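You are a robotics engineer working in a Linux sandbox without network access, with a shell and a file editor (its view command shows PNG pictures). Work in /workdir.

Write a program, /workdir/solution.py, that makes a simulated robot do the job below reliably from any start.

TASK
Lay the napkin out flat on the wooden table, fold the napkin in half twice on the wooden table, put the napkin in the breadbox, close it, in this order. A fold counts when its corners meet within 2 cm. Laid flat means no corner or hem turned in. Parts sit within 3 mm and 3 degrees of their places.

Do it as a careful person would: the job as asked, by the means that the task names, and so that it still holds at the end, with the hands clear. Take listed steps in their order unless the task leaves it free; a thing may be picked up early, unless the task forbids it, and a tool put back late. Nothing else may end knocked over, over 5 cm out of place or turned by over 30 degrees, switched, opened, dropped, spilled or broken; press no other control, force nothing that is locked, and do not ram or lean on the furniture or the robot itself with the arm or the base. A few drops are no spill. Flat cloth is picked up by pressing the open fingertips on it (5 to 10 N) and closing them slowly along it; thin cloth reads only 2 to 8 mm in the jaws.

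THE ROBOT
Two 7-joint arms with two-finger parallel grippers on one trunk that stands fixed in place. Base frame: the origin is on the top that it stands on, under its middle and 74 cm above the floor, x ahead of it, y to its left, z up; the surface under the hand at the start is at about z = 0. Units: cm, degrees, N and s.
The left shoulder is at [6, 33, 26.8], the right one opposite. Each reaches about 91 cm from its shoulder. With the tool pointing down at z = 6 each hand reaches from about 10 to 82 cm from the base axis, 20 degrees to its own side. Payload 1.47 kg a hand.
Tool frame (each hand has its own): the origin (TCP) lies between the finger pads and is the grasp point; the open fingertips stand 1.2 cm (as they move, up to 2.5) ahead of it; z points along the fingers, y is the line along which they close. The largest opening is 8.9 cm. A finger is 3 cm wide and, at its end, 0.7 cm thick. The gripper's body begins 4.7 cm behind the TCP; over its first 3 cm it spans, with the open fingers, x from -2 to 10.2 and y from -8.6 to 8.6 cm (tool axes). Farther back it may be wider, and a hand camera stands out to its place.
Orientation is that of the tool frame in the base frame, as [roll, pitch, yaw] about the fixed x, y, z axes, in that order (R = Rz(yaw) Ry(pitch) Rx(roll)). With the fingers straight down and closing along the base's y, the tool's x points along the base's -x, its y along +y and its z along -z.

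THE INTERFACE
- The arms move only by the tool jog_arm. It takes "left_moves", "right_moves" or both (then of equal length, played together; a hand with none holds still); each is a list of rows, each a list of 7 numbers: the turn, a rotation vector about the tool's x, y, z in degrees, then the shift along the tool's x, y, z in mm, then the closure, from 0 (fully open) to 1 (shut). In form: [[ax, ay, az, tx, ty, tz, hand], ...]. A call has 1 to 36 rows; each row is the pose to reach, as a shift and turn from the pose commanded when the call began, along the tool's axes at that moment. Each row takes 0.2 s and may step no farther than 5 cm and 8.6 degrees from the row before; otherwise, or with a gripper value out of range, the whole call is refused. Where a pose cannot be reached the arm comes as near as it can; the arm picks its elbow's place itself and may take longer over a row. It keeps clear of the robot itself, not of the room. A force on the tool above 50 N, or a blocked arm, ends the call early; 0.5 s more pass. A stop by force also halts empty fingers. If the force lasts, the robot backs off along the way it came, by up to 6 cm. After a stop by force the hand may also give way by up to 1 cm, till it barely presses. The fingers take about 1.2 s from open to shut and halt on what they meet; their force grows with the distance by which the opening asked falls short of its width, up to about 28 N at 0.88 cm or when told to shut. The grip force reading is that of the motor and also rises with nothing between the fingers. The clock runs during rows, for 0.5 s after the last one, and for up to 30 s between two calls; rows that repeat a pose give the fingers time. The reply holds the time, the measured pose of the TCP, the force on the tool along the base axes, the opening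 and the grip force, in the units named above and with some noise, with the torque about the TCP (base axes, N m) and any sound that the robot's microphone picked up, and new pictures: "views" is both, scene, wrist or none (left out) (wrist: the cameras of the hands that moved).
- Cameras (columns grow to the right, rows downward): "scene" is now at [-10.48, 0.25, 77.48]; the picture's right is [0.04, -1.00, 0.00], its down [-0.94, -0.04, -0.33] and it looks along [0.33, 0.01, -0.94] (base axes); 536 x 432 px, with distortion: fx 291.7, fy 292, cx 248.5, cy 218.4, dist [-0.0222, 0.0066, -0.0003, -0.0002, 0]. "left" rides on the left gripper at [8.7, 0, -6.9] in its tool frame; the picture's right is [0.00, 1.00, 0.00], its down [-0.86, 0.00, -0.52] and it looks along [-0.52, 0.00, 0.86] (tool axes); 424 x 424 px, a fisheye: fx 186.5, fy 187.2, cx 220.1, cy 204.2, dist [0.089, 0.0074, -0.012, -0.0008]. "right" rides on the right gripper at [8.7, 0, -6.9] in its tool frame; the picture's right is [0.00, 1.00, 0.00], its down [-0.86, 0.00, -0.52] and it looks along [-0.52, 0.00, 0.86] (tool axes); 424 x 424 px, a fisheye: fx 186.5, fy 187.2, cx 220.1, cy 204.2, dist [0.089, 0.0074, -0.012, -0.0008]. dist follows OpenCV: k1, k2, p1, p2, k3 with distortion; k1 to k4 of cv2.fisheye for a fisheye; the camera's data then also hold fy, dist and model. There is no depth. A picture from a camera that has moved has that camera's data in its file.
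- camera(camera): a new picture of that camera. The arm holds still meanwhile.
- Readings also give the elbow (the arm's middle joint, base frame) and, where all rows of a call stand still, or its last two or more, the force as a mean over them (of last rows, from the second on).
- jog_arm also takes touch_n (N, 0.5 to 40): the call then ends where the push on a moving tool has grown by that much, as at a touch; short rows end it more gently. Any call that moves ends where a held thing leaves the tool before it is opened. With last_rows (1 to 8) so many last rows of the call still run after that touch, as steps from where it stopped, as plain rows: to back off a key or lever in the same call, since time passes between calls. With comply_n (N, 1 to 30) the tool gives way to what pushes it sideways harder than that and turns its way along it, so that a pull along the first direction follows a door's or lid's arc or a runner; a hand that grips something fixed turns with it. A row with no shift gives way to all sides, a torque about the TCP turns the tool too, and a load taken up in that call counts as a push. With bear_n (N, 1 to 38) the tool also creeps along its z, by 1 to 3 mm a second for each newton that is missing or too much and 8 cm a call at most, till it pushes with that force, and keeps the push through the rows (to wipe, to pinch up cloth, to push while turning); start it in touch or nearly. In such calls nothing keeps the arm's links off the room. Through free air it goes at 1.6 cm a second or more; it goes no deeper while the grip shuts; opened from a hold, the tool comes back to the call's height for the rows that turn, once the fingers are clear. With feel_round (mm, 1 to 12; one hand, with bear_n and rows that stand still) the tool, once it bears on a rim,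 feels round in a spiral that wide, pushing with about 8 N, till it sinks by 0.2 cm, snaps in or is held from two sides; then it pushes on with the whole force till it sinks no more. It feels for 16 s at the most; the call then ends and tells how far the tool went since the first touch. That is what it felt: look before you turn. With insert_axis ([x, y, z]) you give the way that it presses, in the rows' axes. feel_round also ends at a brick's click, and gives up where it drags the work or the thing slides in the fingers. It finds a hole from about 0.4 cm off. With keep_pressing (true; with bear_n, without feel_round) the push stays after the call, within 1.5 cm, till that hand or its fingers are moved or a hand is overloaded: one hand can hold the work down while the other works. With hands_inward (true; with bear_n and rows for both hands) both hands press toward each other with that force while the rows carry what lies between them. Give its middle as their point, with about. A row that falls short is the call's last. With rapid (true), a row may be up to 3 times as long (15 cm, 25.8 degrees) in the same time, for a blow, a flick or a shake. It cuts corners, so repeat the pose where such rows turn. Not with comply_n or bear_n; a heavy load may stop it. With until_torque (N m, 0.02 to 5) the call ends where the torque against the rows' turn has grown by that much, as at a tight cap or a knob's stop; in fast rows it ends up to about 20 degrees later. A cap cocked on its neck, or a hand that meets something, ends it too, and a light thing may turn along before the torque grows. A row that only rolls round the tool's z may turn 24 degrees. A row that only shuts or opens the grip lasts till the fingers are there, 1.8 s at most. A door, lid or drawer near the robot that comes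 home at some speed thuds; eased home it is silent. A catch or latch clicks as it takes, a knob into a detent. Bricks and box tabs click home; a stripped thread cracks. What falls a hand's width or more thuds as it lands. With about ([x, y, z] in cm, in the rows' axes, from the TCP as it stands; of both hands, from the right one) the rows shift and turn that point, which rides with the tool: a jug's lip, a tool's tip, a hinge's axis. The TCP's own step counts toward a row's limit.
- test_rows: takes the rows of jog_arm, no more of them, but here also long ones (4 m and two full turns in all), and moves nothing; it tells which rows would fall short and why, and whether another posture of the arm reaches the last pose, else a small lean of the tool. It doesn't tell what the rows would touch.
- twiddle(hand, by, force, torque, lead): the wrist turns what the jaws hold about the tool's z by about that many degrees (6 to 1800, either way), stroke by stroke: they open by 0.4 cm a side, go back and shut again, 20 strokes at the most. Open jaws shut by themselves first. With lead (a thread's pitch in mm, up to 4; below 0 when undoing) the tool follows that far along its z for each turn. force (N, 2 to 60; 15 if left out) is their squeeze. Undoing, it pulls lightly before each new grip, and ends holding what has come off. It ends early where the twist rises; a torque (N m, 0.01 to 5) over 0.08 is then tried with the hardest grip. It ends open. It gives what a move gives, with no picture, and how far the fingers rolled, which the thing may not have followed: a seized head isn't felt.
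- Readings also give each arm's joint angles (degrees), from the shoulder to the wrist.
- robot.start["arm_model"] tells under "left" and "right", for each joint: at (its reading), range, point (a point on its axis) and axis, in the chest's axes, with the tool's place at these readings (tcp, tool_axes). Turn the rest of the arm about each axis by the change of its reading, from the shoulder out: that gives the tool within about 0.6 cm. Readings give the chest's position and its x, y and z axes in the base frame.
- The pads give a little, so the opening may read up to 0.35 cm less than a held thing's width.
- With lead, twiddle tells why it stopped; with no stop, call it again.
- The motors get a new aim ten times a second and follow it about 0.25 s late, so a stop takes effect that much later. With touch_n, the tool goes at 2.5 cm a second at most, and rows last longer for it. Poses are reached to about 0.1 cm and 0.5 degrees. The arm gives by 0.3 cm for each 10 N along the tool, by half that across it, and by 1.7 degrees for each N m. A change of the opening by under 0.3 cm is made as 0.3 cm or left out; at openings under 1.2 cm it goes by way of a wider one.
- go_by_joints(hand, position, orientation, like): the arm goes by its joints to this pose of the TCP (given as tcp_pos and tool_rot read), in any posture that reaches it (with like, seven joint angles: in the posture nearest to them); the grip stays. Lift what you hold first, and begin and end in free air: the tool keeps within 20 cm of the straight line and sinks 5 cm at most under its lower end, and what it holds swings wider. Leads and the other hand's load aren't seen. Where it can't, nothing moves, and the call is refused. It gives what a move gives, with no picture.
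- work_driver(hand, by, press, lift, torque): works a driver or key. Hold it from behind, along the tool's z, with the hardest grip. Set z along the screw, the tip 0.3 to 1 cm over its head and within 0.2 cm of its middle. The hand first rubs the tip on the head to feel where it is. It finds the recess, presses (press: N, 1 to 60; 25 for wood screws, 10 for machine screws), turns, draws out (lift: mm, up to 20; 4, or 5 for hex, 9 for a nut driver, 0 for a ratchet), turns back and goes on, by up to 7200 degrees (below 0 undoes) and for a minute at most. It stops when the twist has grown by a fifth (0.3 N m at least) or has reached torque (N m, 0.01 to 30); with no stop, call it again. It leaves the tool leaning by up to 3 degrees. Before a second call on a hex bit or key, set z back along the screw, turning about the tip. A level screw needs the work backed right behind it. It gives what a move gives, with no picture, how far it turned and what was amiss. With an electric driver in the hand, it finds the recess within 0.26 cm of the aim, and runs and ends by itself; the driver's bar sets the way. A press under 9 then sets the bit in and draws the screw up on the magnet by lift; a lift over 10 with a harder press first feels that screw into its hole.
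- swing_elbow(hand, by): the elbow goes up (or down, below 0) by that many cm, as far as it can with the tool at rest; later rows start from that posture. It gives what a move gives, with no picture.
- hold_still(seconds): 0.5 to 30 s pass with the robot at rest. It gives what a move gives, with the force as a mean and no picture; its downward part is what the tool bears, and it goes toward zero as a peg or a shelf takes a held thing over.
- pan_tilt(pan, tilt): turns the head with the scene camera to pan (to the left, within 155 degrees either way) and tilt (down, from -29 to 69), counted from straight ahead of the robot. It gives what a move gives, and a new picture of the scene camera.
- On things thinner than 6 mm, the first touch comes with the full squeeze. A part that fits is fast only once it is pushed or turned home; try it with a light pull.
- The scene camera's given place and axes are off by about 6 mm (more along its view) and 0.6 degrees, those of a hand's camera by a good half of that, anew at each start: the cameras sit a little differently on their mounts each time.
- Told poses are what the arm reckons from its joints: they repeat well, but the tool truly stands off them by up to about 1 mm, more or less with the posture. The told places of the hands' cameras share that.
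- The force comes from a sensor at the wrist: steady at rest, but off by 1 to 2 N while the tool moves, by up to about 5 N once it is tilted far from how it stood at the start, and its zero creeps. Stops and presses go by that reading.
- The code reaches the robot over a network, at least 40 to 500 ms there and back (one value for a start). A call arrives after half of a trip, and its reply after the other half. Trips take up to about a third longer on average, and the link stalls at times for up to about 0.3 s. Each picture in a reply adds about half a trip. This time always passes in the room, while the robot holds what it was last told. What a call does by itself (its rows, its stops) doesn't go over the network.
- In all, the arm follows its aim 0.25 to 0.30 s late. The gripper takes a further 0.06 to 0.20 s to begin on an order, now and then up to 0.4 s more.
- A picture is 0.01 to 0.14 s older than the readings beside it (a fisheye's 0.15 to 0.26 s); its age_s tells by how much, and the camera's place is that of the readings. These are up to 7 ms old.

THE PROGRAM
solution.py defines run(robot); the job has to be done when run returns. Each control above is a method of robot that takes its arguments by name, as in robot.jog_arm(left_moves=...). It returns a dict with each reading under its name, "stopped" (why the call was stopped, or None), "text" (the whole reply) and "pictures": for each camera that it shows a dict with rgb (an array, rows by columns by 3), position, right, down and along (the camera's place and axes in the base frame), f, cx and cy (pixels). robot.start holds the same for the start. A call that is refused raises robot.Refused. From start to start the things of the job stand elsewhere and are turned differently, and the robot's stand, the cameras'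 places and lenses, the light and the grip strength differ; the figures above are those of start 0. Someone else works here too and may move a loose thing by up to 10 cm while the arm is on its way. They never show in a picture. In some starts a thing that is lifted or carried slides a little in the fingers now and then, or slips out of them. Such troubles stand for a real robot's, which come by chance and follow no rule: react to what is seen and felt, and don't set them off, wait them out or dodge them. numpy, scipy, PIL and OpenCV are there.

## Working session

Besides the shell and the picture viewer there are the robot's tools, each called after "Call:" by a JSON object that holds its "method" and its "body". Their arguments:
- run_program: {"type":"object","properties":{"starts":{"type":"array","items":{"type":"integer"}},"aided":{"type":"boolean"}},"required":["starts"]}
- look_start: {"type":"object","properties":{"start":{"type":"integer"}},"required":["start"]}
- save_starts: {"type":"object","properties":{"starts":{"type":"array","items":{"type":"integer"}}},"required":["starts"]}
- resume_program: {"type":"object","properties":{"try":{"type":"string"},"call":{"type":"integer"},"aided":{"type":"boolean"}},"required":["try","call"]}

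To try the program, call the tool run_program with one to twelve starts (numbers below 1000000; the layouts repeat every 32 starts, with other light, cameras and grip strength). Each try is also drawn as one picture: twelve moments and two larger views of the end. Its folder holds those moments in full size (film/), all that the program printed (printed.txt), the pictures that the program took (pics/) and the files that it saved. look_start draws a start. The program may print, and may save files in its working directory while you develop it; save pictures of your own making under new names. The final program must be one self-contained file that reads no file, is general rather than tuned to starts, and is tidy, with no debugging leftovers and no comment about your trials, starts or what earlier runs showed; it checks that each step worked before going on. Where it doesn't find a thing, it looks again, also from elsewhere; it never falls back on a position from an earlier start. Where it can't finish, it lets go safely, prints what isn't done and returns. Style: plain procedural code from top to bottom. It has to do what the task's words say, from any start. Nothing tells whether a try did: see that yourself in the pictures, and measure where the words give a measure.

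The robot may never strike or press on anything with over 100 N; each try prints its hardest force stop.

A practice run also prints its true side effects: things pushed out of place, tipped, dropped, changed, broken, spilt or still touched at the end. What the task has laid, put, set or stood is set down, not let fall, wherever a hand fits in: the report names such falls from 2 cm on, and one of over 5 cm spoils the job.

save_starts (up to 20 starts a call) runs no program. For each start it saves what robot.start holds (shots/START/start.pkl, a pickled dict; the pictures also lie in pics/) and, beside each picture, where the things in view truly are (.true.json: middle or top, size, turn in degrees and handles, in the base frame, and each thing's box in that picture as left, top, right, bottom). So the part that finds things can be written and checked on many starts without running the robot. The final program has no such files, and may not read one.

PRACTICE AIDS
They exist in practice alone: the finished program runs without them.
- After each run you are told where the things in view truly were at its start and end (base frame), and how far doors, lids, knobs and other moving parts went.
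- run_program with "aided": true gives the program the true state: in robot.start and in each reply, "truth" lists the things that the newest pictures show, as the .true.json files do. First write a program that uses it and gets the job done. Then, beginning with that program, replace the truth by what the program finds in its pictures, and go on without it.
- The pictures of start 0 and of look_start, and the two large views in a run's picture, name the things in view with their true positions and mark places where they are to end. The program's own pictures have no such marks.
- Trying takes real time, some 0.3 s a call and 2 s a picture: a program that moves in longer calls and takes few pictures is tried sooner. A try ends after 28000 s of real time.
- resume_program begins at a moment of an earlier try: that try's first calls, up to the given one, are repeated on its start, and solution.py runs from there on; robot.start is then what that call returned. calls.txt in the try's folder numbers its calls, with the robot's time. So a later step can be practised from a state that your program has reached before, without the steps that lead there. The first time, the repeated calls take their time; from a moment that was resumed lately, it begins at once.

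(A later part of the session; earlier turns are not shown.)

Call:
{"method": "run_program", "body": {"starts": [0,2,5,8,9,17], "aided": true}}

```text
start 0: the program ran to its end; ended at 287 s after 133 calls; force stops 0; side effects: none; picture: runs/030_start0/film.png
truly, at the start (base frame, cm): napkin middle [7.6, 58.5, 1.8], its own corners [[5.6, 62.8, 0.1], [13.8, 66.0, 1.2], [14.9, 55.0, 0.4], [-1.5, 51.3, 0.1]], 27% lying open; wooden table top [15.3, 16.0, 0.0], turned -90.0 degrees; breadbox inside top [38.3, -14.0, 0.6], turned 90.0 degrees; breadbox lid middle [39.3, 58.0, 2.1], turned 90.0 degrees; breadbox middle [38.3, -14.0, 2.5], turned 90.0 degrees
truly, at the end (base frame, cm): napkin middle [32.5, 22.5, 0.2], its own corners [[14.2, 6.6, 0.1], [18.8, 37.2, 1.0], [49.9, 38.9, 0.5], [46.4, 7.3, 0.7]], 94% lying open; wooden table top [15.3, 16.0, 0.0], turned -90.0 degrees; breadbox inside top [38.3, -14.0, 0.6], turned 90.0 degrees; breadbox lid middle [39.3, 58.0, 2.1], turned 90.0 degrees; breadbox middle [38.3, -14.0, 2.5], turned 90.0 degrees

start 2: the program ran to its end; ended at 235 s after 118 calls; force stops 0; side effects: none; picture: runs/030_start2/film.png
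truly, at the start (base frame, cm): napkin middle [9.6, 59.9, 1.8], its own corners [[7.3, 63.0, 0.1], [13.0, 69.6, 0.6], [18.0, 53.9, 0.1], [1.7, 50.0, 0.1]], 24% lying open; wooden table top [15.3, 16.0, 0.0], turned -90.0 degrees; breadbox inside top [38.3, -14.0, 0.6], turned 90.0 degrees; breadbox lid middle [39.3, 58.0, 2.1], turned 90.0 degrees; breadbox middle [38.3, -14.0, 2.5], turned 90.0 degrees
truly, at the end (base frame, cm): napkin middle [32.3, 18.1, 0.4], its own corners [[50.6, 10.5, 0.1], [20.5, 0.0, 1.3], [14.8, 32.4, 0.1], [45.3, 27.8, 0.1]], 80% lying open; wooden table top [15.3, 16.0, 0.0], turned -90.0 degrees; breadbox inside top [38.3, -14.0, 0.6], turned 90.0 degrees; breadbox lid middle [39.3, 58.0, 2.1], turned 90.0 degrees; breadbox middle [38.3, -14.0, 2.5], turned 90.0 degrees

start 5: the program ran to its end; ended at 197 s after 95 calls; force stops 0; side effects: none; picture: runs/030_start5/film.png
truly, at the start (base frame, cm): napkin middle [9.7, 52.8, 1.9], its own corners [[7.3, 55.7, 0.1], [13.7, 60.5, 0.5], [23.7, 47.2, 0.1], [2.5, 43.6, 0.1]], 29% lying open; wooden table top [15.3, 11.0, 0.0], turned -90.0 degrees; breadbox inside top [38.3, -19.0, 0.6], turned 90.0 degrees; breadbox lid middle [41.5, 59.4, 2.1], turned 0.0 degrees; breadbox middle [38.3, -19.0, 2.5], turned 90.0 degrees
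truly, at the end (base frame, cm): napkin middle [38.1, 18.1, 1.1], its own corners [[40.0, 14.1, 0.6], [46.7, 32.3, 1.4], [24.4, 19.2, 0.8], [28.5, 2.5, 1.1]], 40% lying open; wooden table top [15.3, 11.0, 0.0], turned -90.0 degrees; breadbox inside top [38.3, -19.0, 0.6], turned 90.0 degrees; breadbox lid middle [41.5, 59.4, 2.1], turned 0.0 degrees; breadbox middle [38.3, -19.0, 2.5], turned 90.0 degrees

start 8: the program ran to its end; ended at 284 s after 135 calls; force stops 0; side effects: none; picture: runs/030_start8/film.png
truly, at the start (base frame, cm): napkin middle [15.6, 60.9, 1.7], its own corners [[13.1, 63.4, 0.1], [19.9, 69.5, 0.8], [25.3, 55.9, 0.1], [6.4, 52.1, 0.1]], 29% lying open; wooden table top [20.3, 21.0, 0.0], turned -90.0 degrees; breadbox inside top [43.3, -9.0, 0.6], turned 90.0 degrees; breadbox lid middle [44.3, 63.0, 2.1], turned 90.0 degrees; breadbox middle [43.3, -9.0, 2.5], turned 90.0 degrees
truly, at the end (base frame, cm): napkin middle [35.0, 27.6, 0.1], its own corners [[51.9, 10.6, 0.5], [17.8, 10.8, 1.1], [18.8, 43.1, 1.9], [50.9, 42.1, 1.7]], 98% lying open; wooden table top [20.3, 21.0, 0.0], turned -90.0 degrees; breadbox inside top [43.3, -9.0, 0.6], turned 90.0 degrees; breadbox lid middle [44.3, 63.0, 2.1], turned 90.0 degrees; breadbox middle [43.3, -9.0, 2.5], turned 90.0 degrees

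start 9: the program ran to its end; ended at 229 s after 99 calls; force stops 1, the hardest at 72 N; side effects: none; picture: runs/030_start9/film.png
truly, at the start (base frame, cm): napkin middle [13.8, 55.3, 1.7], its own corners [[9.7, 58.4, 0.1], [17.1, 64.4, 0.9], [26.8, 53.3, 0.1], [7.8, 44.9, 0.1]], 30% lying open; wooden table top [20.3, 11.0, 0.0], turned -90.0 degrees; breadbox inside top [43.3, -19.0, 0.6], turned 90.0 degrees; breadbox lid middle [44.3, 53.0, 2.1], turned 90.0 degrees; breadbox middle [43.3, -19.0, 2.5], turned 90.0 degrees
truly, at the end (base frame, cm): napkin middle [46.9, 22.4, 1.5], its own corners [[50.0, 18.7, 0.1], [38.3, 20.7, 0.1], [52.5, 33.6, 2.6], [39.6, 17.9, 2.2]], 26% lying open; wooden table top [20.3, 11.0, 0.0], turned -90.0 degrees; breadbox inside top [43.3, -19.0, 0.6], turned 90.0 degrees; breadbox lid middle [44.3, 53.0, 2.1], turned 90.0 degrees; breadbox middle [43.3, -19.0, 2.5], turned 90.0 degrees

start 17: the program ran to its end; ended at 326 s after 148 calls; force stops 0; side effects: none; picture: runs/030_start17/film.png
truly, at the start (base frame, cm): napkin middle [15.2, 62.5, 1.7], its own corners [[12.2, 64.9, 0.6], [14.7, 71.1, 1.9], [27.1, 61.2, 0.1], [9.8, 50.0, 0.1]], 33% lying open; wooden table top [20.3, 21.0, 0.0], turned -90.0 degrees; breadbox inside top [43.3, -9.0, 0.6], turned 90.0 degrees; breadbox lid middle [44.3, 63.0, 2.1], turned 90.0 degrees; breadbox middle [43.3, -9.0, 2.5], turned 90.0 degrees
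truly, at the end (base frame, cm): napkin middle [33.8, 29.1, 0.1], its own corners [[48.8, 11.3, 0.1], [16.2, 14.5, 1.8], [19.9, 46.7, 1.3], [52.7, 43.7, 0.5]], 96% lying open; wooden table top [20.3, 21.0, 0.0], turned -90.0 degrees; breadbox inside top [43.3, -9.0, 0.6], turned 90.0 degrees; breadbox lid middle [44.3, 63.0, 2.1], turned 90.0 degrees; breadbox middle [43.3, -9.0, 2.5], turned 90.0 degrees
```

```bash
cd /workdir/runs; for s in 0 8 17 9; do echo "=========== $s"; sed 's/joint angles.*//; s/force=.*grip_width/w/' 030_start$s/log.txt | grep -v "square\|mount\|true b\|hem?" | cut -c1-200; done
```

```text
=========== 0
  table [ 38.2 -13.8   1. ] [39.4 58.   0. ] 54.424021433650424
[u04] call=12 t=23.7 real=-0
     napkin [[5.6, 62.8, 0.1], [13.8, 66.0, 1.2], [14.9, 55.0, 0.4], [-1.5, 51.3, 0.1]] 0.27 5.7 apart [ 8.9 11.1 12.1 13.5 16.8 21.2]
   rect {45: [9.5, 70.8], 135: [-7.4, 60.9], -135: [4.7, 43.4], -45: [21.4, 53.7]} yaw 32 sides [19.6 21.2 19.7 20.8] short [2.3 6.9 1.7 1.7] area 328 dent 5.9
-> drape [ 6.6 64.5] 87
[pinch] call=16 t=32.6 real=29
     left [  6.6  65.    2.7 176.9  -0.1  -0.1] w=0.36 
[u05] call=22 t=52.8 real=166
     napkin [[46.9, 42.5, 0.1], [38.6, 22.9, 0.1], [23.2, 16.0, 0.7], [29.8, 30.3, 0.1]] 0.3 5.1 apart [11.5 15.8 16.9 21.  21.3 35.6]
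   rect {45: [51.1, 38.1], 135: [40.5, 47.5], -135: [22.4, 19.6], -45: [30.2, 12.6]} yaw -39 sides [14.1 33.3 10.5 33. ] short [2.  4.9 0.1 2.4] area 344 dent 4.2
-> spread ({'right': array([32.6708169 , 19.84655287]), 'left': array([45.07024639, 35.99750241])}, {'right': np.float64(285.8311048768245), 'left': np.float64(20.18550191137264)}, 1)
[pinch] call=27 t=66.8 real=210
     left [ 45.8  36.2   2.7 110.4  -0.7  -0.3] w=0.48 
     right [32.9 19.6  2.7 15.8 -0.1 -0.4] w=0.39 
[taut] call=29 t=73.8 real=286
     left [ 45.5   0.2  37.7 -14.2   0.6   0.3] w=0.31 
     right [23.3  0.3 37.8 20.3  0.1  0.5] w=0.36 
[down] call=30 t=78.8 real=328
     left [ 48.2  33.6   3.7 -45.   -0.1   0.2] w=0.31 
     right [26.3 33.6  3.5 45.  -1.2 -7.6] w=0.36 
     napkin [[52.0, 28.6, 0.1], [48.5, 15.4, 0.2], [18.2, 28.6, 0.1], [33.0, 26.3, 0.1]] 0.48 4.1 apart [13.7 15.  18.9 19.1 33.1 33.8]
     napkin [[53.3, 34.6, 0.5], [50.4, 20.5, 0.2], [19.0, 27.3, 0.1], [34.2, 27.1, 0.1]] 0.48 3.4 apart [14.4 15.2 17.5 20.5 32.1 35.1]
[u06] call=44 t=99.1 real=397
     napkin [[53.3, 34.6, 0.5], [50.4, 20.5, 0.2], [19.0, 27.3, 0.1], [34.2, 27.1, 0.1]] 0.48 3.4 apart [14.4 15.2 17.5 20.5 32.1 35.1]
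   rect {45: [54.5, 40.0], 135: [26.0, 50.2], -135: [19.6, 25.7], -45: [47.1, 16.2]} yaw -16 sides [30.3 25.3 29.1 24.9] short [-0.4  9.8  0.9  2.5] area 560 dent 8.7
-> drape [45.8 22.6] -24
[pinch] call=48 t=109.0 real=422
     left [46.2 22.4  2.6 65.3 -0.2 -0.5] w=0.2 
[u07] call=55 t=126.7 real=493
     napkin [[37.8, 24.2, 0.2], [48.7, 39.6, 0.1], [34.3, 12.4, 0.4], [18.1, 11.4, 0.1]] 0.51 3.9 apart [12.3 16.2 18.9 23.5 30.8 41.6]
   rect {45: [51.0, 38.2], 135: [28.2, 47.8], -135: [15.0, 12.7], -45: [37.4, 2.6]} yaw -21 sides [24.7 37.4 24.6 38.1] short [ 1.6 12.5  0.6  5. ] area 638 dent 9.9
-> drape [37.6 12.9] -68
[pinch] call=59 t=135.9 real=514
     left [38.  12.4  2.7 21.8 -0.8  0.2] w=0.25 
[u08] call=65 t=151.1 real=582
     napkin [[23.1, 9.6, 0.1], [39.5, 12.6, 0.1], [47.9, 41.4, 0.1], [34.2, 21.6, 0.2]] 0.41 4.7 apart [10.4 16.3 16.7 24.1 30.  40.3]
   rect {45: [52.6, 37.7], 135: [35.9, 47.4], -135: [21.8, 13.0], -45: [35.5, 3.4]} yaw -27 sides [19.3 37.1 16.7 38.3] short [ 0.4 10.1 -0.   6. ] area 480 dent 7.9
-> spread ({'right': array([37.30967711, 15.04109553]), 'left': array([47.91781627, 36.78842545])}, {'right': np.float64(297.40461925876014), 'left': np.float64(28.077168916607235)}, 1)
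[pinch] call=70 t=165.2 real=620
     left [ 48.4  37.    2.7 117.8  -0.4  -0.3] w=0.31 
     right [37.6 14.9  2.6 27.4 -0.  -0.4] w=0.36 
[taut] call=72 t=172.7 real=667
     left [ 48.3   0.2  38.  -15.6  -0.   -0.1] w=0.31 
     right [20.6  0.2 38.1 20.5 -0.1  0.1] w=0.36 
[down] call=73 t=177.6 real=692
     left [ 48.   33.6   3.4 -44.5  -0.1  -0.1] w=0.36 
     right [20.8 33.5  3.3 44.5 -0.  -7.3] w=0.31 
     napkin [[19.3, 11.2, 0.1], [24.0, 33.4, 1.6], [51.1, 32.9, 0.1], [47.2, 12.5, 0.1]] 0.65 2.8 apart [20.8 22.7 27.1 27.9 31.3 38.5]
     napkin [[18.4, 11.5, 0.1], [21.5, 36.1, 3.3], [52.2, 35.8, 0.1], [48.5, 13.8, 0.1]] 0.74 6.2 apart [22.3 25.  30.2 30.9 35.2 41.6]
[u09] call=87 t=197.9 real=773
     napkin [[18.4, 11.5, 0.1], [22.2, 35.5, 0.1], [52.2, 35.8, 0.1], [48.5, 13.8, 0.1]] 0.74 2.4 apart [22.3 24.3 30.  30.2 34.1 41.6]
   rect {45: [50.5, 40.3], 135: [16.6, 39.1], -135: [17.4, 12.4], -45: [50.7, 14.1]} yaw 2 sides [34.  26.7 33.4 26.2] short [-0.   0.2  0.   0.7] area 879 dent 1.0
-> spread ({'right': array([20.11489088, 15.66024706]), 'left': array([46.3599785 , 16.95772143])}, {'right': np.float64(243.28141153818873), 'left': np.float64(296.9016638133491)}, 1)
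[pinch] call=92 t=210.4 real=809
     left [46.7 16.6  2.6 27.1 -0.5 -0. ] w=0.25 
     right [ 20.1  15.6   2.6 -26.5  -0.1  -0.3] w=0.25 
[taut] call=94 t=216.0 real=849
     left [ 48.5   0.4  38.  -24.6   0.3  -0. ] w=0.25 
     right [20.4  0.4 38.1 22.7  0.1  0. ] w=0.2 
[down] call=95 t=220.8 real=885
     left [ 48.2  33.7   3.4 -44.9  -0.3   0.1] w=0.28 
     right [20.2 33.8  3.4 44.7  0.2 -7.4] w=0.25 
     napkin [[19.4, 32.9, 0.7], [23.1, 5.5, 0.1], [55.1, 7.0, 0.1], [48.9, 35.9, 0.3]] 0.89 1.6 apart [27.7 29.6 29.7 32.  39.9 44.1]
   STOPPED: stopped in row 2 (left hand): the arm was blocked (arm near the other arm); the commanded pose is now the measured one ('right', array([20., 35.,  5., 45., -4., -4.]), [17.11, -8.39, 39.4]
     napkin [[17.1, 35.9, 0.8], [22.1, 7.5, 0.3], [53.3, 8.1, 0.1], [49.2, 37.7, 0.1]] 0.89 1.9 apart [28.8 29.9 31.2 32.2 40.6 45.6]
[u10] call=109 t=240.6 real=969
     napkin [[17.1, 35.9, 0.8], [22.1, 7.5, 0.3], [53.3, 8.1, 0.1], [49.2, 37.7, 0.1]] 0.89 1.9 apart [28.8 29.9 31.2 32.2 40.6 45.6]
   rect {45: [51.0, 38.8], 135: [16.8, 37.6], -135: [19.2, 6.5], -45: [52.8, 7.8]} yaw 4 sides [34.2 31.2 33.6 31.1] short [ 0.1 -0.2  1.6  0.4] area 1055 dent 1.3
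-> spread ({'right': array([23.92594074, 10.29625823]), 'left': array([49.47192521, 11.42632102])}, {'right': np.float64(224.40041988173903), 'left': np.float64(-39.19594370494016)}, 1)
[pinch] call=114 t=253.0 real=1009
     left [49.8 11.1  2.6 50.6 -0.2  0.2] w=0.25 
     right [ 23.7  10.2   2.6 -45.3  -0.1  -0.1] w=0.25 
[taut] call=116 t=258.7 real=1060
     left [ 48.4   0.2  38.  -17.    0.3   0.2] w=0.2 
     right [20.4  0.3 38.  17.3 -0.3 -0.1] w=0.25 
[down] call=117 t=263.7 real=1097
     left [ 48.3  33.6   3.5 -44.8  -0.5  -0.1] w=0.25 
     right [20.2 33.4  3.4 45.   0.1 -7.4] w=0.25 
     napkin [[16.1, 4.5, 0.1], [19.7, 35.9, 1.2], [50.0, 37.1, 1.1], [48.1, 6.1, 0.7]] 0.94 1.5 apart [30.3 31.1 31.6 32.  41.2 47. ]
   STOPPED: stopped in row 3 (left hand): the arm was blocked (upper arm on the other arm); the commanded pose is now the measured one ('right', array([22., 33.,  6., 44., -4., -2.]), [18.7, -9.31, 39
     napkin [[14.2, 6.6, 0.1], [18.8, 37.2, 1.0], [49.9, 38.9, 0.5], [46.4, 7.3, 0.7]] 0.94 1.5 apart [31.  31.2 31.8 32.2 40.7 48.1]
   TROUBLE: the napkin would not lie flat
[last] call=133 t=286.0 real=1170
     napkin [[14.2, 6.6, 0.1], [18.8, 37.2, 1.0], [49.9, 38.9, 0.5], [46.4, 7.3, 0.7]] 0.94 1.5 apart [31.  31.2 31.8 32.2 40.7 48.1]
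=========== 8
  table [43.2 -8.8 -1. ] [44.2 63.4  0. ] 55.15830705851902
[u04] call=12 t=23.0 real=-0
     napkin [[13.1, 63.4, 0.1], [19.9, 69.5, 0.8], [25.3, 55.9, 0.1], [6.4, 52.1, 0.1]] 0.29 6.6 apart [ 9.2 13.1 14.3 14.6 19.3 22. ]
   rect {45: [17.8, 72.7], 135: [-0.3, 61.1], -135: [13.8, 45.7], -45: [29.7, 57.1]} yaw 36 sides [21.4 20.9 19.5 19.6] short [2.2 6.5 2.7 1. ] area 339 dent 4.8
-> drape [24.5 57.8] -27
[pinch] call=16 t=32.9 real=25
     left [24.8 57.7  2.7 62.8 -0.4 -0.4] w=0.96 
[u05] call=22 t=49.6 real=122
     napkin [[19.8, 13.5, 0.1], [35.9, 18.9, 0.3], [47.4, 41.8, 1.7], [27.1, 28.2, 1.4]] 0.44 3.4 apart [12.9 16.5 17.  24.4 25.7 39.6]
   rect {45: [53.6, 41.3], 135: [41.3, 52.0], -135: [16.7, 18.3], -45: [29.7, 7.1]} yaw -36 sides [16.3 41.7 17.2 41.8] short [2.3 7.2 2.5 7.8] area 504 dent 6.6
-> drape [23.  17.5] -131
[pinch] call=26 t=59.7 real=149
     left [ 22.9  17.1   2.7 -40.9   4.   -3.8] w=0.64 
[u06] call=33 t=75.6 real=232
     napkin [[49.8, 43.3, 3.7], [37.0, 18.1, 1.7], [18.3, 13.6, 0.3], [29.5, 31.2, 0.1]] 0.39 3.7 apart [15.2 19.3 20.9 23.9 28.3 43.4]
   rect {45: [57.0, 38.4], 135: [46.3, 47.8], -135: [16.2, 19.2], -45: [26.1, 7.5]} yaw -45 sides [14.3 41.5 15.3 43.8] short [6.  0.6 2.4 6.7] area 446 dent 6.5
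-> spread ({'right': array([34.97067161, 22.85923885]), 'left': array([47.04526764, 42.28578654])}, {'right': np.float64(282.3907637044108), 'left': np.float64(25.998854722223513)}, 1)
[pinch] call=38 t=89.2 real=281
     left [ 47.5  42.4   2.6 116.   -0.3   0.1] w=0.2 
     right [35.2 22.6  2.8 12.6 -0.1 -0.3] w=0.32 
[taut] call=40 t=96.6 real=327
     left [ 48.8   6.   37.9 -13.7   0.    0.2] w=0.2 
     right [21.6  6.  38.  17.8  0.2 -0. ] w=0.24 
[down] call=41 t=101.4 real=351
     left [ 48.9  39.4   3.5 -45.3   0.1  -0.1] w=0.24 
     right [ 21.9  39.3   3.2  44.8  -3.2 -13.4] w=0.24 
     napkin [[49.3, 40.8, 4.3], [22.8, 41.7, 1.5], [20.0, 10.7, 0.8], [54.2, 13.0, 0.1]] 0.87 4.3 apart [26.7 28.5 31.1 34.3 42.2 42.6]
     napkin [[55.0, 45.1, 0.1], [23.0, 45.1, 0.1], [21.8, 12.1, 0.7], [55.4, 14.7, 0.1]] 0.92 1.7 apart [30.4 32.  33.  33.7 44.4 46.8]
[u07] call=55 t=120.3 real=402
     napkin [[55.0, 45.1, 0.1], [23.0, 45.1, 0.1], [21.8, 12.1, 0.7], [55.4, 14.7, 0.1]] 0.92 1.7 apart [30.4 32.  33.  33.7 44.4 46.8]
   rect {45: [54.6, 45.8], 135: [20.6, 46.4], -135: [21.3, 13.0], -45: [54.6, 14.6]} yaw 0 sides [34.  33.4 33.4 31.2] short [0.2 2.  0.4 0.5] area 1078 dent 1.2
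-> spread ({'right': array([24.71883529, 16.27712768]), 'left': array([50.79564262, 18.06471005])}, {'right': np.float64(230.29735428752772), 'left': np.float64(-41.14433641669558)}, 1)
[pinch] call=60 t=132.2 real=422
     left [51.3 17.8  2.6 49.4 -0.8  0.2] w=0.36 
     right [ 24.6  16.2   2.6 -39.7  -0.3  -0.5] w=0.2 
[taut] call=62 t=138.2 real=451
     left [ 49.3   6.   37.9 -18.2   0.1  -0.3] w=0.32 
     right [21.   6.  37.9 18.6  0.2  0.1] w=0.2 
[down] call=63 t=143.1 real=475
     left [ 48.8  39.1   3.2 -45.   -0.1   0.4] w=0.28 
     right [ 20.9  39.4   3.6  45.1  -2.6 -13. ] w=0.2 
     napkin [[50.6, 8.4, 0.4], [18.7, 12.1, 2.0], [19.7, 38.9, 1.2], [48.5, 38.2, 0.6]] 0.89 2.3 apart [26.8 28.8 29.9 32.2 39.6 43.4]
     napkin [[50.7, 11.8, 0.4], [18.6, 14.1, 2.0], [17.0, 42.5, 0.2], [50.1, 40.9, 0.2]] 0.91 2.0 apart [28.5 29.1 32.2 33.1 41.4 45.6]
[u08] call=77 t=162.0 real=529
     napkin [[50.7, 11.8, 0.4], [18.6, 14.1, 2.0], [17.0, 42.5, 0.2], [50.1, 40.9, 0.2]] 0.91 2.0 apart [28.5 29.1 32.2 33.1 41.4 45.6]
   rect {45: [51.0, 43.1], 135: [17.1, 43.9], -135: [16.9, 12.7], -45: [50.9, 11.9]} yaw -1 sides [33.9 31.2 34.  31.2] short [-0.3  0.2  1.5  0.4] area 1055 dent 1.1
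-> spread ({'right': array([47.73257639, 15.48564772]), 'left': array([47.75747066, 40.55355537])}, {'right': np.float64(311.8796889368866), 'left': np.float64(45.495157088297304)}, 1)
[pinch] call=82 t=178.0 real=561
     left [ 48.2  40.8   2.6 135.7  -0.4  -0.1] w=0.24 
     right [48.1 15.5  2.6 42.2 -0.1 -0.1] w=0.2 
   SHORT right 0.6128752093130887 [22.7  6.  38.  17.1  0.   0. ] [22.5  6.  37.4 17.   0.3  0.1] ["left joints allow a turn about the tool's z of: [190.0, -160.0]", "right joints allow a turn about t
[taut] call=84 t=186.3 real=603
     left [ 48.4   6.   37.8 -18.1   0.5   0.2] w=0.24 
     right [21.8  6.  37.7 17.1 -0.3  0. ] w=0.2 
[down] call=85 t=191.4 real=633
     left [ 48.9  39.4   3.5 -44.8  -0.4  -0. ] w=0.24 
     right [ 22.5  39.3   3.4  44.8  -2.9 -13.4] w=0.2 
     napkin [[20.0, 42.6, 0.1], [19.7, 9.7, 0.1], [50.8, 9.1, 0.6], [50.0, 41.1, 0.1]] 0.92 2.3 apart [30.  31.1 32.  32.9 43.6 45.5]
     napkin [[19.9, 43.7, 0.1], [21.1, 10.8, 0.1], [51.3, 11.0, 0.8], [50.5, 44.5, 0.1]] 0.94 1.4 apart [30.2 30.6 32.9 33.5 44.7 45.3]
[u09] call=100 t=210.0 real=686
     napkin [[19.9, 43.7, 0.1], [21.1, 10.8, 0.1], [51.3, 11.0, 0.8], [50.5, 44.5, 0.1]] 0.94 1.4 apart [30.2 30.6 32.9 33.5 44.7 45.3]
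   rect {45: [52.3, 45.0], 135: [19.2, 44.1], -135: [20.7, 10.2], -45: [52.6, 11.0]} yaw 2 sides [33.1 33.9 32.  34.1] short [0.6 0.5 1.5 0.1] area 1103 dent 1.0
-> spread ({'right': array([48.93907442, 13.90532186]), 'left': array([49.04769856, 41.10728848])}, {'right': np.float64(313.7593453693012), 'left': np.float64(50.82250638751586)}, 1)
[pinch] call=105 t=225.2 real=711
     left [ 49.5  41.4   2.6 140.9  -0.1  -0. ] w=0.28 
     right [49.3 13.8  2.6 43.5 -0.7 -0.4] w=0.28 
[down] call=107 t=236.0 real=801
     left [ 49.1  39.1   3.4 -45.3  -0.1   0.1] w=0.28 
     right [ 21.4  39.1   3.3  45.3  -2.5 -12.5] w=0.28 
     napkin [[50.9, 14.2, 0.1], [19.2, 12.9, 2.0], [19.8, 40.8, 0.2], [50.8, 39.9, 0.3]] 0.87 2.4 apart [25.7 28.  31.  31.8 40.9 41.6]
     napkin [[50.7, 13.3, 0.1], [20.2, 13.6, 2.0], [19.8, 44.2, 1.9], [51.9, 43.1, 1.8]] 0.96 2.2 apart [29.9 30.6 30.6 32.1 43.3 43.7]
[u10] call=122 t=255.6 real=865
     napkin [[50.7, 13.3, 0.1], [20.2, 13.6, 2.0], [19.8, 44.2, 1.9], [51.9, 43.1, 1.8]] 0.96 2.2 apart [29.9 30.6 30.6 32.1 43.3 43.7]
   rect {45: [53.5, 45.6], 135: [19.1, 46.4], -135: [18.8, 12.4], -45: [52.7, 12.9]} yaw -1 sides [34.4 34.  33.9 32.7] short [1.2 0.5 1.4 1.3] area 1132 dent 1.2
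-> press [45, -135, -45]
     napkin [[51.9, 10.6, 0.5], [17.8, 10.8, 1.1], [18.8, 43.1, 1.9], [50.9, 42.1, 1.7]] 0.98 1.9 apart [31.5 32.1 32.3 34.1 45.6 46.4]
   TROUBLE: the napkin would not lie flat
[last] call=135 t=283.4 real=934
     napkin [[51.9, 10.6, 0.5], [17.8, 10.8, 1.1], [18.8, 43.1, 1.9], [50.9, 42.1, 1.7]] 0.98 1.9 apart [31.5 32.1 32.3 34.1 45.6 46.4]
=========== 17
  table [43.  -9.4  0. ] [44.4 63.   0. ] 54.92139447557688
[u04] call=12 t=23.6 real=-0
     napkin [[12.2, 64.9, 0.6], [14.7, 71.1, 1.9], [27.1, 61.2, 0.1], [9.8, 50.0, 0.1]] 0.33 5.5 apart [ 6.8 15.1 15.4 16.  20.6 21.7]
   rect {45: [31.6, 62.1], 135: [12.5, 74.9], -135: [-0.6, 57.0], -45: [18.6, 45.9]} yaw -35 sides [23.  22.2 22.2 20.7] short [1.  3.4 7.5 2.8] area 388 dent 5.3
-> drape [11.5 66.9] 107
   STOPPED: stopped in row 14 (left hand): the arm was blocked (forearm on something outside); the commanded pose is now the measured one ('left', array([12., 68., 13., 43.,  1.,  0.]), [-7.22, 34.41,
[pinch] call=18 t=38.9 real=42
     left [11.5 67.4  2.8 17.1 -0.2 -0.4] w=0.33 
[u05] call=25 t=60.9 real=211
     napkin [[45.4, 42.4, 0.1], [49.0, 35.4, 0.2], [35.7, 19.7, 0.1], [26.6, 30.8, 0.2]] 0.3 4.7 apart [ 7.9 14.4 20.6 22.1 22.9 24.7]
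   rect {45: [55.2, 39.3], 135: [45.1, 49.4], -135: [26.0, 29.2], -45: [37.5, 17.3]} yaw -44 sides [14.3 27.8 16.6 28.3] short [2.8 2.8 2.  3.2] area 363 dent 4.0
-> drape [35.2 25.1] -84
[pinch] call=29 t=70.2 real=251
     left [35.6 24.8  2.9  5.7 -0.3  0.4] w=0.53 
   SHORT left 0.6088871745069601 [ 21.7   8.9  52.  -38.    0.    0. ] [ 21.4   8.9  51.5 -38.1   0.3  -0.1] ["left joints allow a turn about the tool's z of: [200.0, -230.0]", 'hardest press of base,
[u06] call=35 t=85.5 real=350
     napkin [[29.9, 27.2, 0.1], [31.2, 19.7, 1.9], [49.4, 40.9, 0.9], [38.0, 32.7, 0.9]] 0.38 3.1 apart [ 7.8  9.8 14.  14.7 23.8 28. ]
   rect {45: [52.4, 45.8], 135: [35.9, 53.9], -135: [25.4, 21.8], -45: [39.6, 16.0]} yaw -23 sides [18.4 33.8 15.3 32.5] short [ 1.7  9.2  1.6 -0. ] area 455 dent 6.7
-> spread ({'right': array([38.10641394, 20.0813597 ]), 'left': array([46.27128658, 44.562683  ])}, {'right': np.float64(298.0999589031041), 'left': np.float64(68.49218407974922)}, 1)
[pinch] call=40 t=101.5 real=387
     left [ 46.6  45.    2.7 158.7  -0.2  -0.3] w=0.2 
     right [38.3 20.1  2.6 28.3 -0.2 -0.8] w=0.35 
[taut] call=42 t=109.2 real=434
     left [49.   5.4 38.1 -5.3 -0.1 -0.1] w=0.2 
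     right [20.8  5.5 38.  18.2  0.1  0.1] w=0.33 
[down] call=43 t=114.3 real=463
     left [ 48.6  38.8   3.4 -44.5  -0.1   0.4] w=0.28 
     right [ 20.4  38.7   3.4  45.3  -2.  -10.8] w=0.33 
     napkin [[20.7, 20.4, 0.1], [17.1, 32.7, 0.1], [41.1, 35.6, 0.1], [49.4, 30.3, 0.1]] 0.5 3.7 apart [ 9.8 12.8 24.2 25.4 30.4 32.4]
     napkin [[18.8, 22.3, 0.1], [16.4, 33.9, 0.1], [40.6, 35.2, 0.1], [48.6, 29.4, 0.1]] 0.5 3.3 apart [ 9.9 11.8 24.2 25.3 30.6 32.5]
[u07] call=57 t=135.1 real=526
     napkin [[18.8, 22.3, 0.1], [16.4, 33.9, 0.1], [40.6, 35.2, 0.1], [48.6, 29.4, 0.1]] 0.5 3.3 apart [ 9.9 11.8 24.2 25.3 30.6 32.5]
   rect {45: [48.8, 39.5], 135: [17.6, 44.3], -135: [17.9, 22.3], -45: [48.1, 22.7]} yaw -4 sides [31.5 22.1 30.2 16.8] short [0.1 0.  1.  3. ] area 595 dent 2.6
-> spread ({'right': array([22.05346188, 25.65567695]), 'left': array([45.52804837, 28.75667469])}, {'right': np.float64(219.1317561452083), 'left': np.float64(-5.09390558805282)}, 1)
[pinch] call=62 t=149.1 real=558
     left [45.9 28.7  2.6 84.9 -0.2 -0.1] w=0.28 
     right [ 21.8  25.7   2.5 -50.9  -0.3  -0.6] w=0.15 
[taut] call=64 t=155.8 real=599
     left [47.2  5.6 37.8 -8.3  0.5  0.1] w=0.28 
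     right [22.9  5.5 37.7 13.8  0.1  0.3] w=0.15 
[down] call=65 t=160.9 real=636
     left [ 48.9  38.8   3.5 -44.9  -0.4   0.3] w=0.33 
     right [ 24.4  38.8   3.5  45.2  -3.8 -13.9] w=0.15 
     napkin [[24.5, 42.5, 1.2], [25.7, 13.5, 0.1], [55.2, 17.7, 0.9], [48.8, 37.8, 1.6]] 0.71 3.4 apart [21.1 24.8 29.  29.8 33.6 39.5]
     napkin [[25.3, 45.2, 1.4], [26.6, 15.1, 0.1], [57.3, 19.6, 0.9], [51.8, 42.2, 1.1]] 0.76 3.3 apart [23.3 26.7 30.2 31.  37.  41. ]
[u08] call=80 t=182.5 real=703
     napkin [[25.3, 45.2, 1.4], [26.6, 15.1, 0.1], [57.3, 19.6, 0.9], [51.8, 42.2, 1.1]] 0.76 3.3 apart [23.3 26.7 30.2 31.  37.  41. ]
   rect {45: [54.1, 45.7], 135: [24.0, 45.5], -135: [25.8, 15.8], -45: [55.1, 18.8]} yaw 4 sides [30.1 29.8 29.5 27. ] short [1.  0.5 0.4 1. ] area 846 dent 1.1
-> spread ({'right': array([29.31300226, 19.03088951]), 'left': array([50.44048506, 21.70400186])}, {'right': np.float64(230.13411797832276), 'left': np.float64(-31.576517622761997)}, 1)
[pinch] call=85 t=195.9 real=733
     left [50.9 21.5  2.6 58.7 -0.2 -0.3] w=0.68 
     right [ 29.2  19.1   2.6 -39.8  -0.2  -0.4] w=0.25 
[taut] call=87 t=202.3 real=796
     left [ 46.4   5.5  37.7 -16.1   0.3   0.3] w=0.2 
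     right [23.4  5.3 37.6 17.1  0.1  0.4] w=0.25 
[down] call=88 t=207.3 real=832
     left [ 48.7  38.9   3.6 -45.   -0.5  -0.2] w=0.2 
     right [ 25.8  39.    3.6  45.3  -3.9 -14.5] w=0.25 
     napkin [[22.7, 10.2, 0.1], [27.0, 40.0, 0.4], [47.2, 37.8, 0.3], [55.7, 8.9, 0.9]] 0.91 1.7 apart [20.3 30.1 30.1 33.  36.9 42.3]
     napkin [[20.3, 12.3, 0.1], [24.8, 41.9, 0.2], [48.1, 42.4, 0.4], [53.5, 10.6, 0.8]] 0.91 1.8 apart [23.3 29.9 32.3 33.3 41.  42.5]
[u09] call=102 t=227.8 real=897
     napkin [[20.3, 12.3, 0.1], [24.8, 41.9, 0.2], [48.1, 42.4, 0.4], [53.5, 10.6, 0.8]] 0.91 1.8 apart [23.3 29.9 32.3 33.3 41.  42.5]
   rect {45: [52.2, 43.4], 135: [21.2, 45.3], -135: [19.6, 11.9], -45: [53.3, 10.3]} yaw -3 sides [31.1 33.4 33.7 33.1] short [1.1 2.3 0.9 0.3] area 1079 dent 1.6
-> spread ({'right': array([23.74914514, 15.24471018]), 'left': array([49.65294941, 13.71126984])}, {'right': np.float64(219.49644531747109), 'left': np.float64(315.0)}, 1)
[pinch] call=107 t=240.2 real=933
     left [50.  13.4  2.6 45.2 -0.1 -0. ] w=0.25 
     right [ 23.6  15.2   2.6 -50.6  -0.1  -0.2] w=0.2 
[taut] call=109 t=246.8 real=994
     left [ 48.9   5.4  37.9 -17.    0.2  -0.1] w=0.25 
     right [21.   5.4 38.  17.  -0.2  0. ] w=0.2 
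[down] call=110 t=251.7 real=1036
     left [ 48.7  38.6   3.3 -44.9  -0.1   0.4] w=0.25 
     right [ 20.7  38.6   3.4  45.4  -2.5 -11.8] w=0.2 
     napkin [[21.1, 42.5, 2.2], [18.4, 15.4, 0.1], [48.0, 8.6, 0.5], [48.2, 39.1, 1.1]] 0.91 2.2 apart [27.3 27.3 30.4 30.5 38.1 43.3]
   STOPPED: stopped in row 2 (left hand): the arm was blocked (upper arm on the other arm); the commanded pose is now the measured one ('right', array([21., 39.,  2., 45., -7., -7.]), [14.1, -5.29, 34
     napkin [[18.0, 45.5, 1.2], [18.9, 15.7, 0.1], [48.8, 10.9, 0.5], [50.2, 44.2, 0.1]] 0.95 1.2 apart [29.8 30.3 32.2 33.3 42.3 46.3]
[u10] call=125 t=273.1 real=1130
     napkin [[17.8, 43.0, 1.5], [18.9, 15.7, 0.1], [48.8, 10.9, 0.5], [49.6, 44.0, 0.6]] 0.92 1.5 apart [27.4 30.3 31.8 33.1 41.8 44.6]
   rect {45: [50.0, 43.8], 135: [16.5, 43.6], -135: [14.7, 12.6], -45: [48.6, 10.7]} yaw -2 sides [33.5 31.1 33.9 33.1] short [-0.2 -0.   2.5  0.7] area 1078 dent 1.9
-> spread ({'right': array([45.24853543, 14.73383177]), 'left': array([46.98168135, 40.86338409])}, {'right': np.float64(311.2848192785227), 'left': np.float64(53.49224499428466)}, 1)
[pinch] call=130 t=289.5 real=1165
     left [ 47.4  41.2   2.6 144.   -0.5  -0.3] w=0.2 
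     right [45.5 14.8  2.6 41.8 -0.4 -0.5] w=0.28 
[taut] call=132 t=297.8 real=1222
     left [ 48.3   5.4  37.8 -14.5   0.3   0.1] w=0.2 
     right [21.6  5.4 37.7 17.8 -0.1  0.3] w=0.2 
[down] call=133 t=302.7 real=1259
     left [ 48.6  38.8   3.5 -44.8  -0.1   0.1] w=0.2 
     right [ 21.7  38.8   3.5  45.1  -2.1 -11.8] w=0.2 
     napkin [[48.6, 8.8, 0.1], [15.6, 12.8, 1.6], [19.0, 43.3, 1.3], [50.8, 40.5, 0.1]] 0.93 1.6 apart [30.7 31.8 31.9 33.3 44.8 45.5]
     napkin [[48.8, 11.3, 0.1], [16.2, 14.5, 1.8], [19.9, 46.7, 1.3], [52.7, 43.7, 0.5]] 0.96 1.8 apart [32.4 32.6 32.8 32.9 45.7 46.8]
   TROUBLE: the napkin would not lie flat
[last] call=148 t=325.7 real=1346
     napkin [[48.8, 11.3, 0.1], [16.2, 14.5, 1.8], [19.9, 46.7, 1.3], [52.7, 43.7, 0.5]] 0.96 1.8 apart [32.4 32.6 32.8 32.9 45.7 46.8]
=========== 9
  table [ 43.2 -18.6   0. ] [44.4 53.2 -1. ] 59.46616131198887
[u04] call=12 t=24.6 real=-0
     napkin [[9.7, 58.4, 0.1], [17.1, 64.4, 0.9], [26.8, 53.3, 0.1], [7.8, 44.9, 0.1]] 0.3 5.6 apart [ 9.6 13.6 14.8 17.8 20.8 21.6]
   rect {45: [13.6, 67.2], 135: [-1.2, 53.2], -135: [16.2, 39.3], -45: [29.5, 52.3]} yaw 45 sides [20.4 22.3 18.5 21.8] short [2.8 5.8 2.5 0.9] area 348 dent 4.5
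-> drape [24.1 53.3] 2
[pinch] call=16 t=34.2 real=21
     left [24.5 53.4  2.6 91.9  0.1 -0.4] w=0.23 
[u05] call=22 t=53.5 real=136
     napkin [[23.7, 4.2, 0.1], [43.6, 14.1, 0.1], [54.9, 33.1, 1.2], [43.1, 24.8, 0.1]] 0.47 2.9 apart [10.7 14.5 22.1 22.2 28.3 42.5]
   rect {45: [59.8, 31.6], 135: [49.8, 39.0], -135: [22.4, 6.8], -45: [35.6, -4.4]} yaw -37 sides [12.5 42.2 17.3 43.5] short [2.  2.5 0.9 9. ] area 543 dent 7.7
-> drape [27.4  7. ] -147
[pinch] call=26 t=63.6 real=160
     left [ 27.3   6.6   2.6 -56.5  -0.5   0. ] w=0.23 
[u06] call=32 t=78.7 real=246
     napkin [[55.1, 31.6, 2.6], [38.7, 7.2, 3.3], [26.1, 2.6, 0.4], [38.0, 10.0, 0.8]] 0.41 3.3 apart [ 3.8 13.7 14.  27.6 29.4 41.1]
   rect {45: [57.8, 31.4], 135: [44.6, 41.1], -135: [24.3, 5.3], -45: [33.9, -1.1]} yaw -33 sides [16.5 41.2 11.5 40.3] short [1.  7.4 1.2 4. ] area 490 dent 6.1
-> spread ({'right': array([39.44515058,  9.43847693]), 'left': array([52.51545301, 30.31931009])}, {'right': np.float64(291.97130726653387), 'left': np.float64(21.827706640764532)}, 1)
[pinch] call=37 t=93.3 real=288
     left [ 53.1  30.4   2.5 112.2  -0.7   0.1] w=0.26 
     right [39.7  9.3  2.7 21.8 -0.2 -0.5] w=0.43 
[taut] call=39 t=100.6 real=345
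     left [ 51.4  -4.3  38.  -15.5  -2.7   2.6] w=0.26 
     right [23.3 -4.2 38.  20.8 -0.2  0.3] w=0.4 
[down] call=40 t=105.5 real=372
     left [ 51.   29.4   3.5 -44.9   0.   -0.1] w=0.26 
     right [23.2 29.3  3.7 44.7  0.1 -3.4] w=0.43 
     napkin [[52.5, 29.9, 6.2], [21.4, 33.1, 0.1], [15.3, 18.1, 0.2], [41.9, 6.5, 0.1]] 0.57 6.3 apart [16.2 26.4 29.  31.9 33.6 39.5]
     napkin [[54.9, 33.5, 0.1], [21.4, 36.0, 0.1], [13.0, 22.4, 2.0], [41.2, 6.8, 0.1]] 0.64 3.2 apart [16.1 30.  32.3 33.6 35.3 43.4]
[u07] call=54 t=126.6 real=442
     napkin [[54.9, 33.5, 0.1], [21.4, 36.0, 0.1], [13.0, 22.4, 2.0], [41.2, 6.8, 0.1]] 0.64 3.2 apart [16.1 30.  32.3 33.6 35.3 43.4]
   rect {45: [52.0, 31.9], 135: [25.0, 49.8], -135: [10.9, 23.0], -45: [40.7, 6.6]} yaw -29 sides [32.4 30.2 34.  27.8] short [-3.  11.6  0.6  0.6] area 760 dent 9.5
-> spread ({'right': array([15.8870081 , 24.61458658]), 'left': array([39.59677256, 11.48903919])}, {'right': np.float64(193.01273958789025), 'left': np.float64(290.9454156393035)}, 1)
   SHORT right 28.93730087566746 [ 13.3  24.   11.  103.    0.    0. ] [32.5  2.7 14.7 29.8  0.6 -4.4] ['right hand out of reach, approached as far as the arm can: row 11 (row 11: the arm would meet t
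   swing refused right [ 13.3  24.   11.  103.   -0.    0. ] it found no way there; nothing moved
   SHORT right 28.827510934355338 [ 13.3  24.   11.  103.    0.    0. ] [32.4  2.7 14.7 30.   0.9 -4.6] ['right hand out of reach, approached as far as the arm can: row 1 (row 1: the arm would meet th
   SHORT right 28.813506034976253 [ 13.3  24.   11.  103.    0.    0. ] [32.4  2.7 14.7 29.9  0.9 -4.6] ['right hand out of reach, approached as far as the arm can: row 1 (row 1: the arm would meet th
   STOPPED: stopped in row 1 (left hand): the force on the tool passed its limit at 72 N (the readings are from after the stop) (hand on the other arm); the commanded pose is now the measured one ('le
[short] call=60 t=139.6 real=462
     left [39.9 11.2  8.3 21.8 -0.1  4.9] w=5.28 
     right [31.8  2.2 13.4 28.9  3.5 -4.2] w=5.25 
   TROUBLE: a hand could not get down to the napkin
   SHORT right 0.9799489782636654 [ 32.  -22.2  20.  -45.    0.    0. ] [ 32.6 -21.6  20.5 -43.2   1.2   2.2] ["right joints allow a turn about the tool's z of: [150.0, -310.0]", 'stops so far: 1, the
[u08] call=66 t=148.7 real=480
     napkin [[54.9, 33.5, 0.1], [21.4, 36.0, 0.1], [13.0, 22.4, 2.0], [41.2, 6.8, 0.1]] 0.64 3.2 apart [16.1 30.  32.3 33.6 35.3 43.4]
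   rect {45: [52.3, 32.1], 135: [25.1, 49.7], -135: [10.9, 23.1], -45: [40.7, 6.6]} yaw -29 sides [32.4 30.2 34.1 28. ] short [-2.7 11.4  0.8  0.6] area 761 dent 9.7
-> drape [39.6 11.4] -69
[pinch] call=70 t=158.2 real=497
     left [39.8 11.1  2.5 20.7 -0.3 -0.1] w=0.26 
[u09] call=77 t=175.1 real=563
     napkin [[35.9, 13.7, 0.6], [31.9, 2.3, 0.1], [36.2, 21.9, 0.7], [52.5, 32.8, 1.6]] 0.38 5.4 apart [ 8.2 12.1 19.6 20.1 25.3 36.8]
   rect {45: [56.2, 32.1], 135: [41.3, 41.3], -135: [21.3, 7.7], -45: [34.4, 1.6]} yaw -31 sides [17.5 39.1 14.4 37.5] short [ 1.   7.4  7.5 -0.3] area 439 dent 7.3
-> drape [33.   5.4] -91
[pinch] call=81 t=184.8 real=588
     left [33.1  4.8  2.6 -1.2 -0.3  0.4] w=0.33 
[u10] call=87 t=199.9 real=668
     napkin [[38.8, 6.8, 0.8], [53.0, 32.6, 2.4], [31.8, 20.0, 1.1], [32.7, 4.6, 0.7]] 0.38 3.8 apart [ 6.5 14.9 15.4 24.7 29.5 34.6]
   rect {45: [57.4, 32.2], 135: [41.6, 41.7], -135: [25.4, 8.0], -45: [41.9, 0.7]} yaw -26 sides [18.4 37.4 18.  35.1] short [ 0.7 10.2  5.8  1.5] area 422 dent 8.3
-> drape [35.5 19.2] 167
[pinch] call=91 t=211.0 real=696
     left [  35.4   19.2    2.6 -102.5   -0.2    0.1] w=0.33 
   TROUBLE: the napkin would not lie flat
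[last] call=98 t=228.7 real=825
     napkin [[50.0, 18.7, 0.1], [38.3, 20.7, 0.1], [52.5, 33.6, 2.6], [39.6, 17.9, 2.2]] 0.26 5.0 apart [ 3.7 10.6 11.9 15.3 19.3 20.3]
```

```bash
cd /workdir/runs; python ../dev/stg.py /tmp/a.png 'u\d+|last' 26 1.0 8 030_start0 030_start2 030_start5 030_start8 030_start9 030_start17
```

```text
(no output)
```

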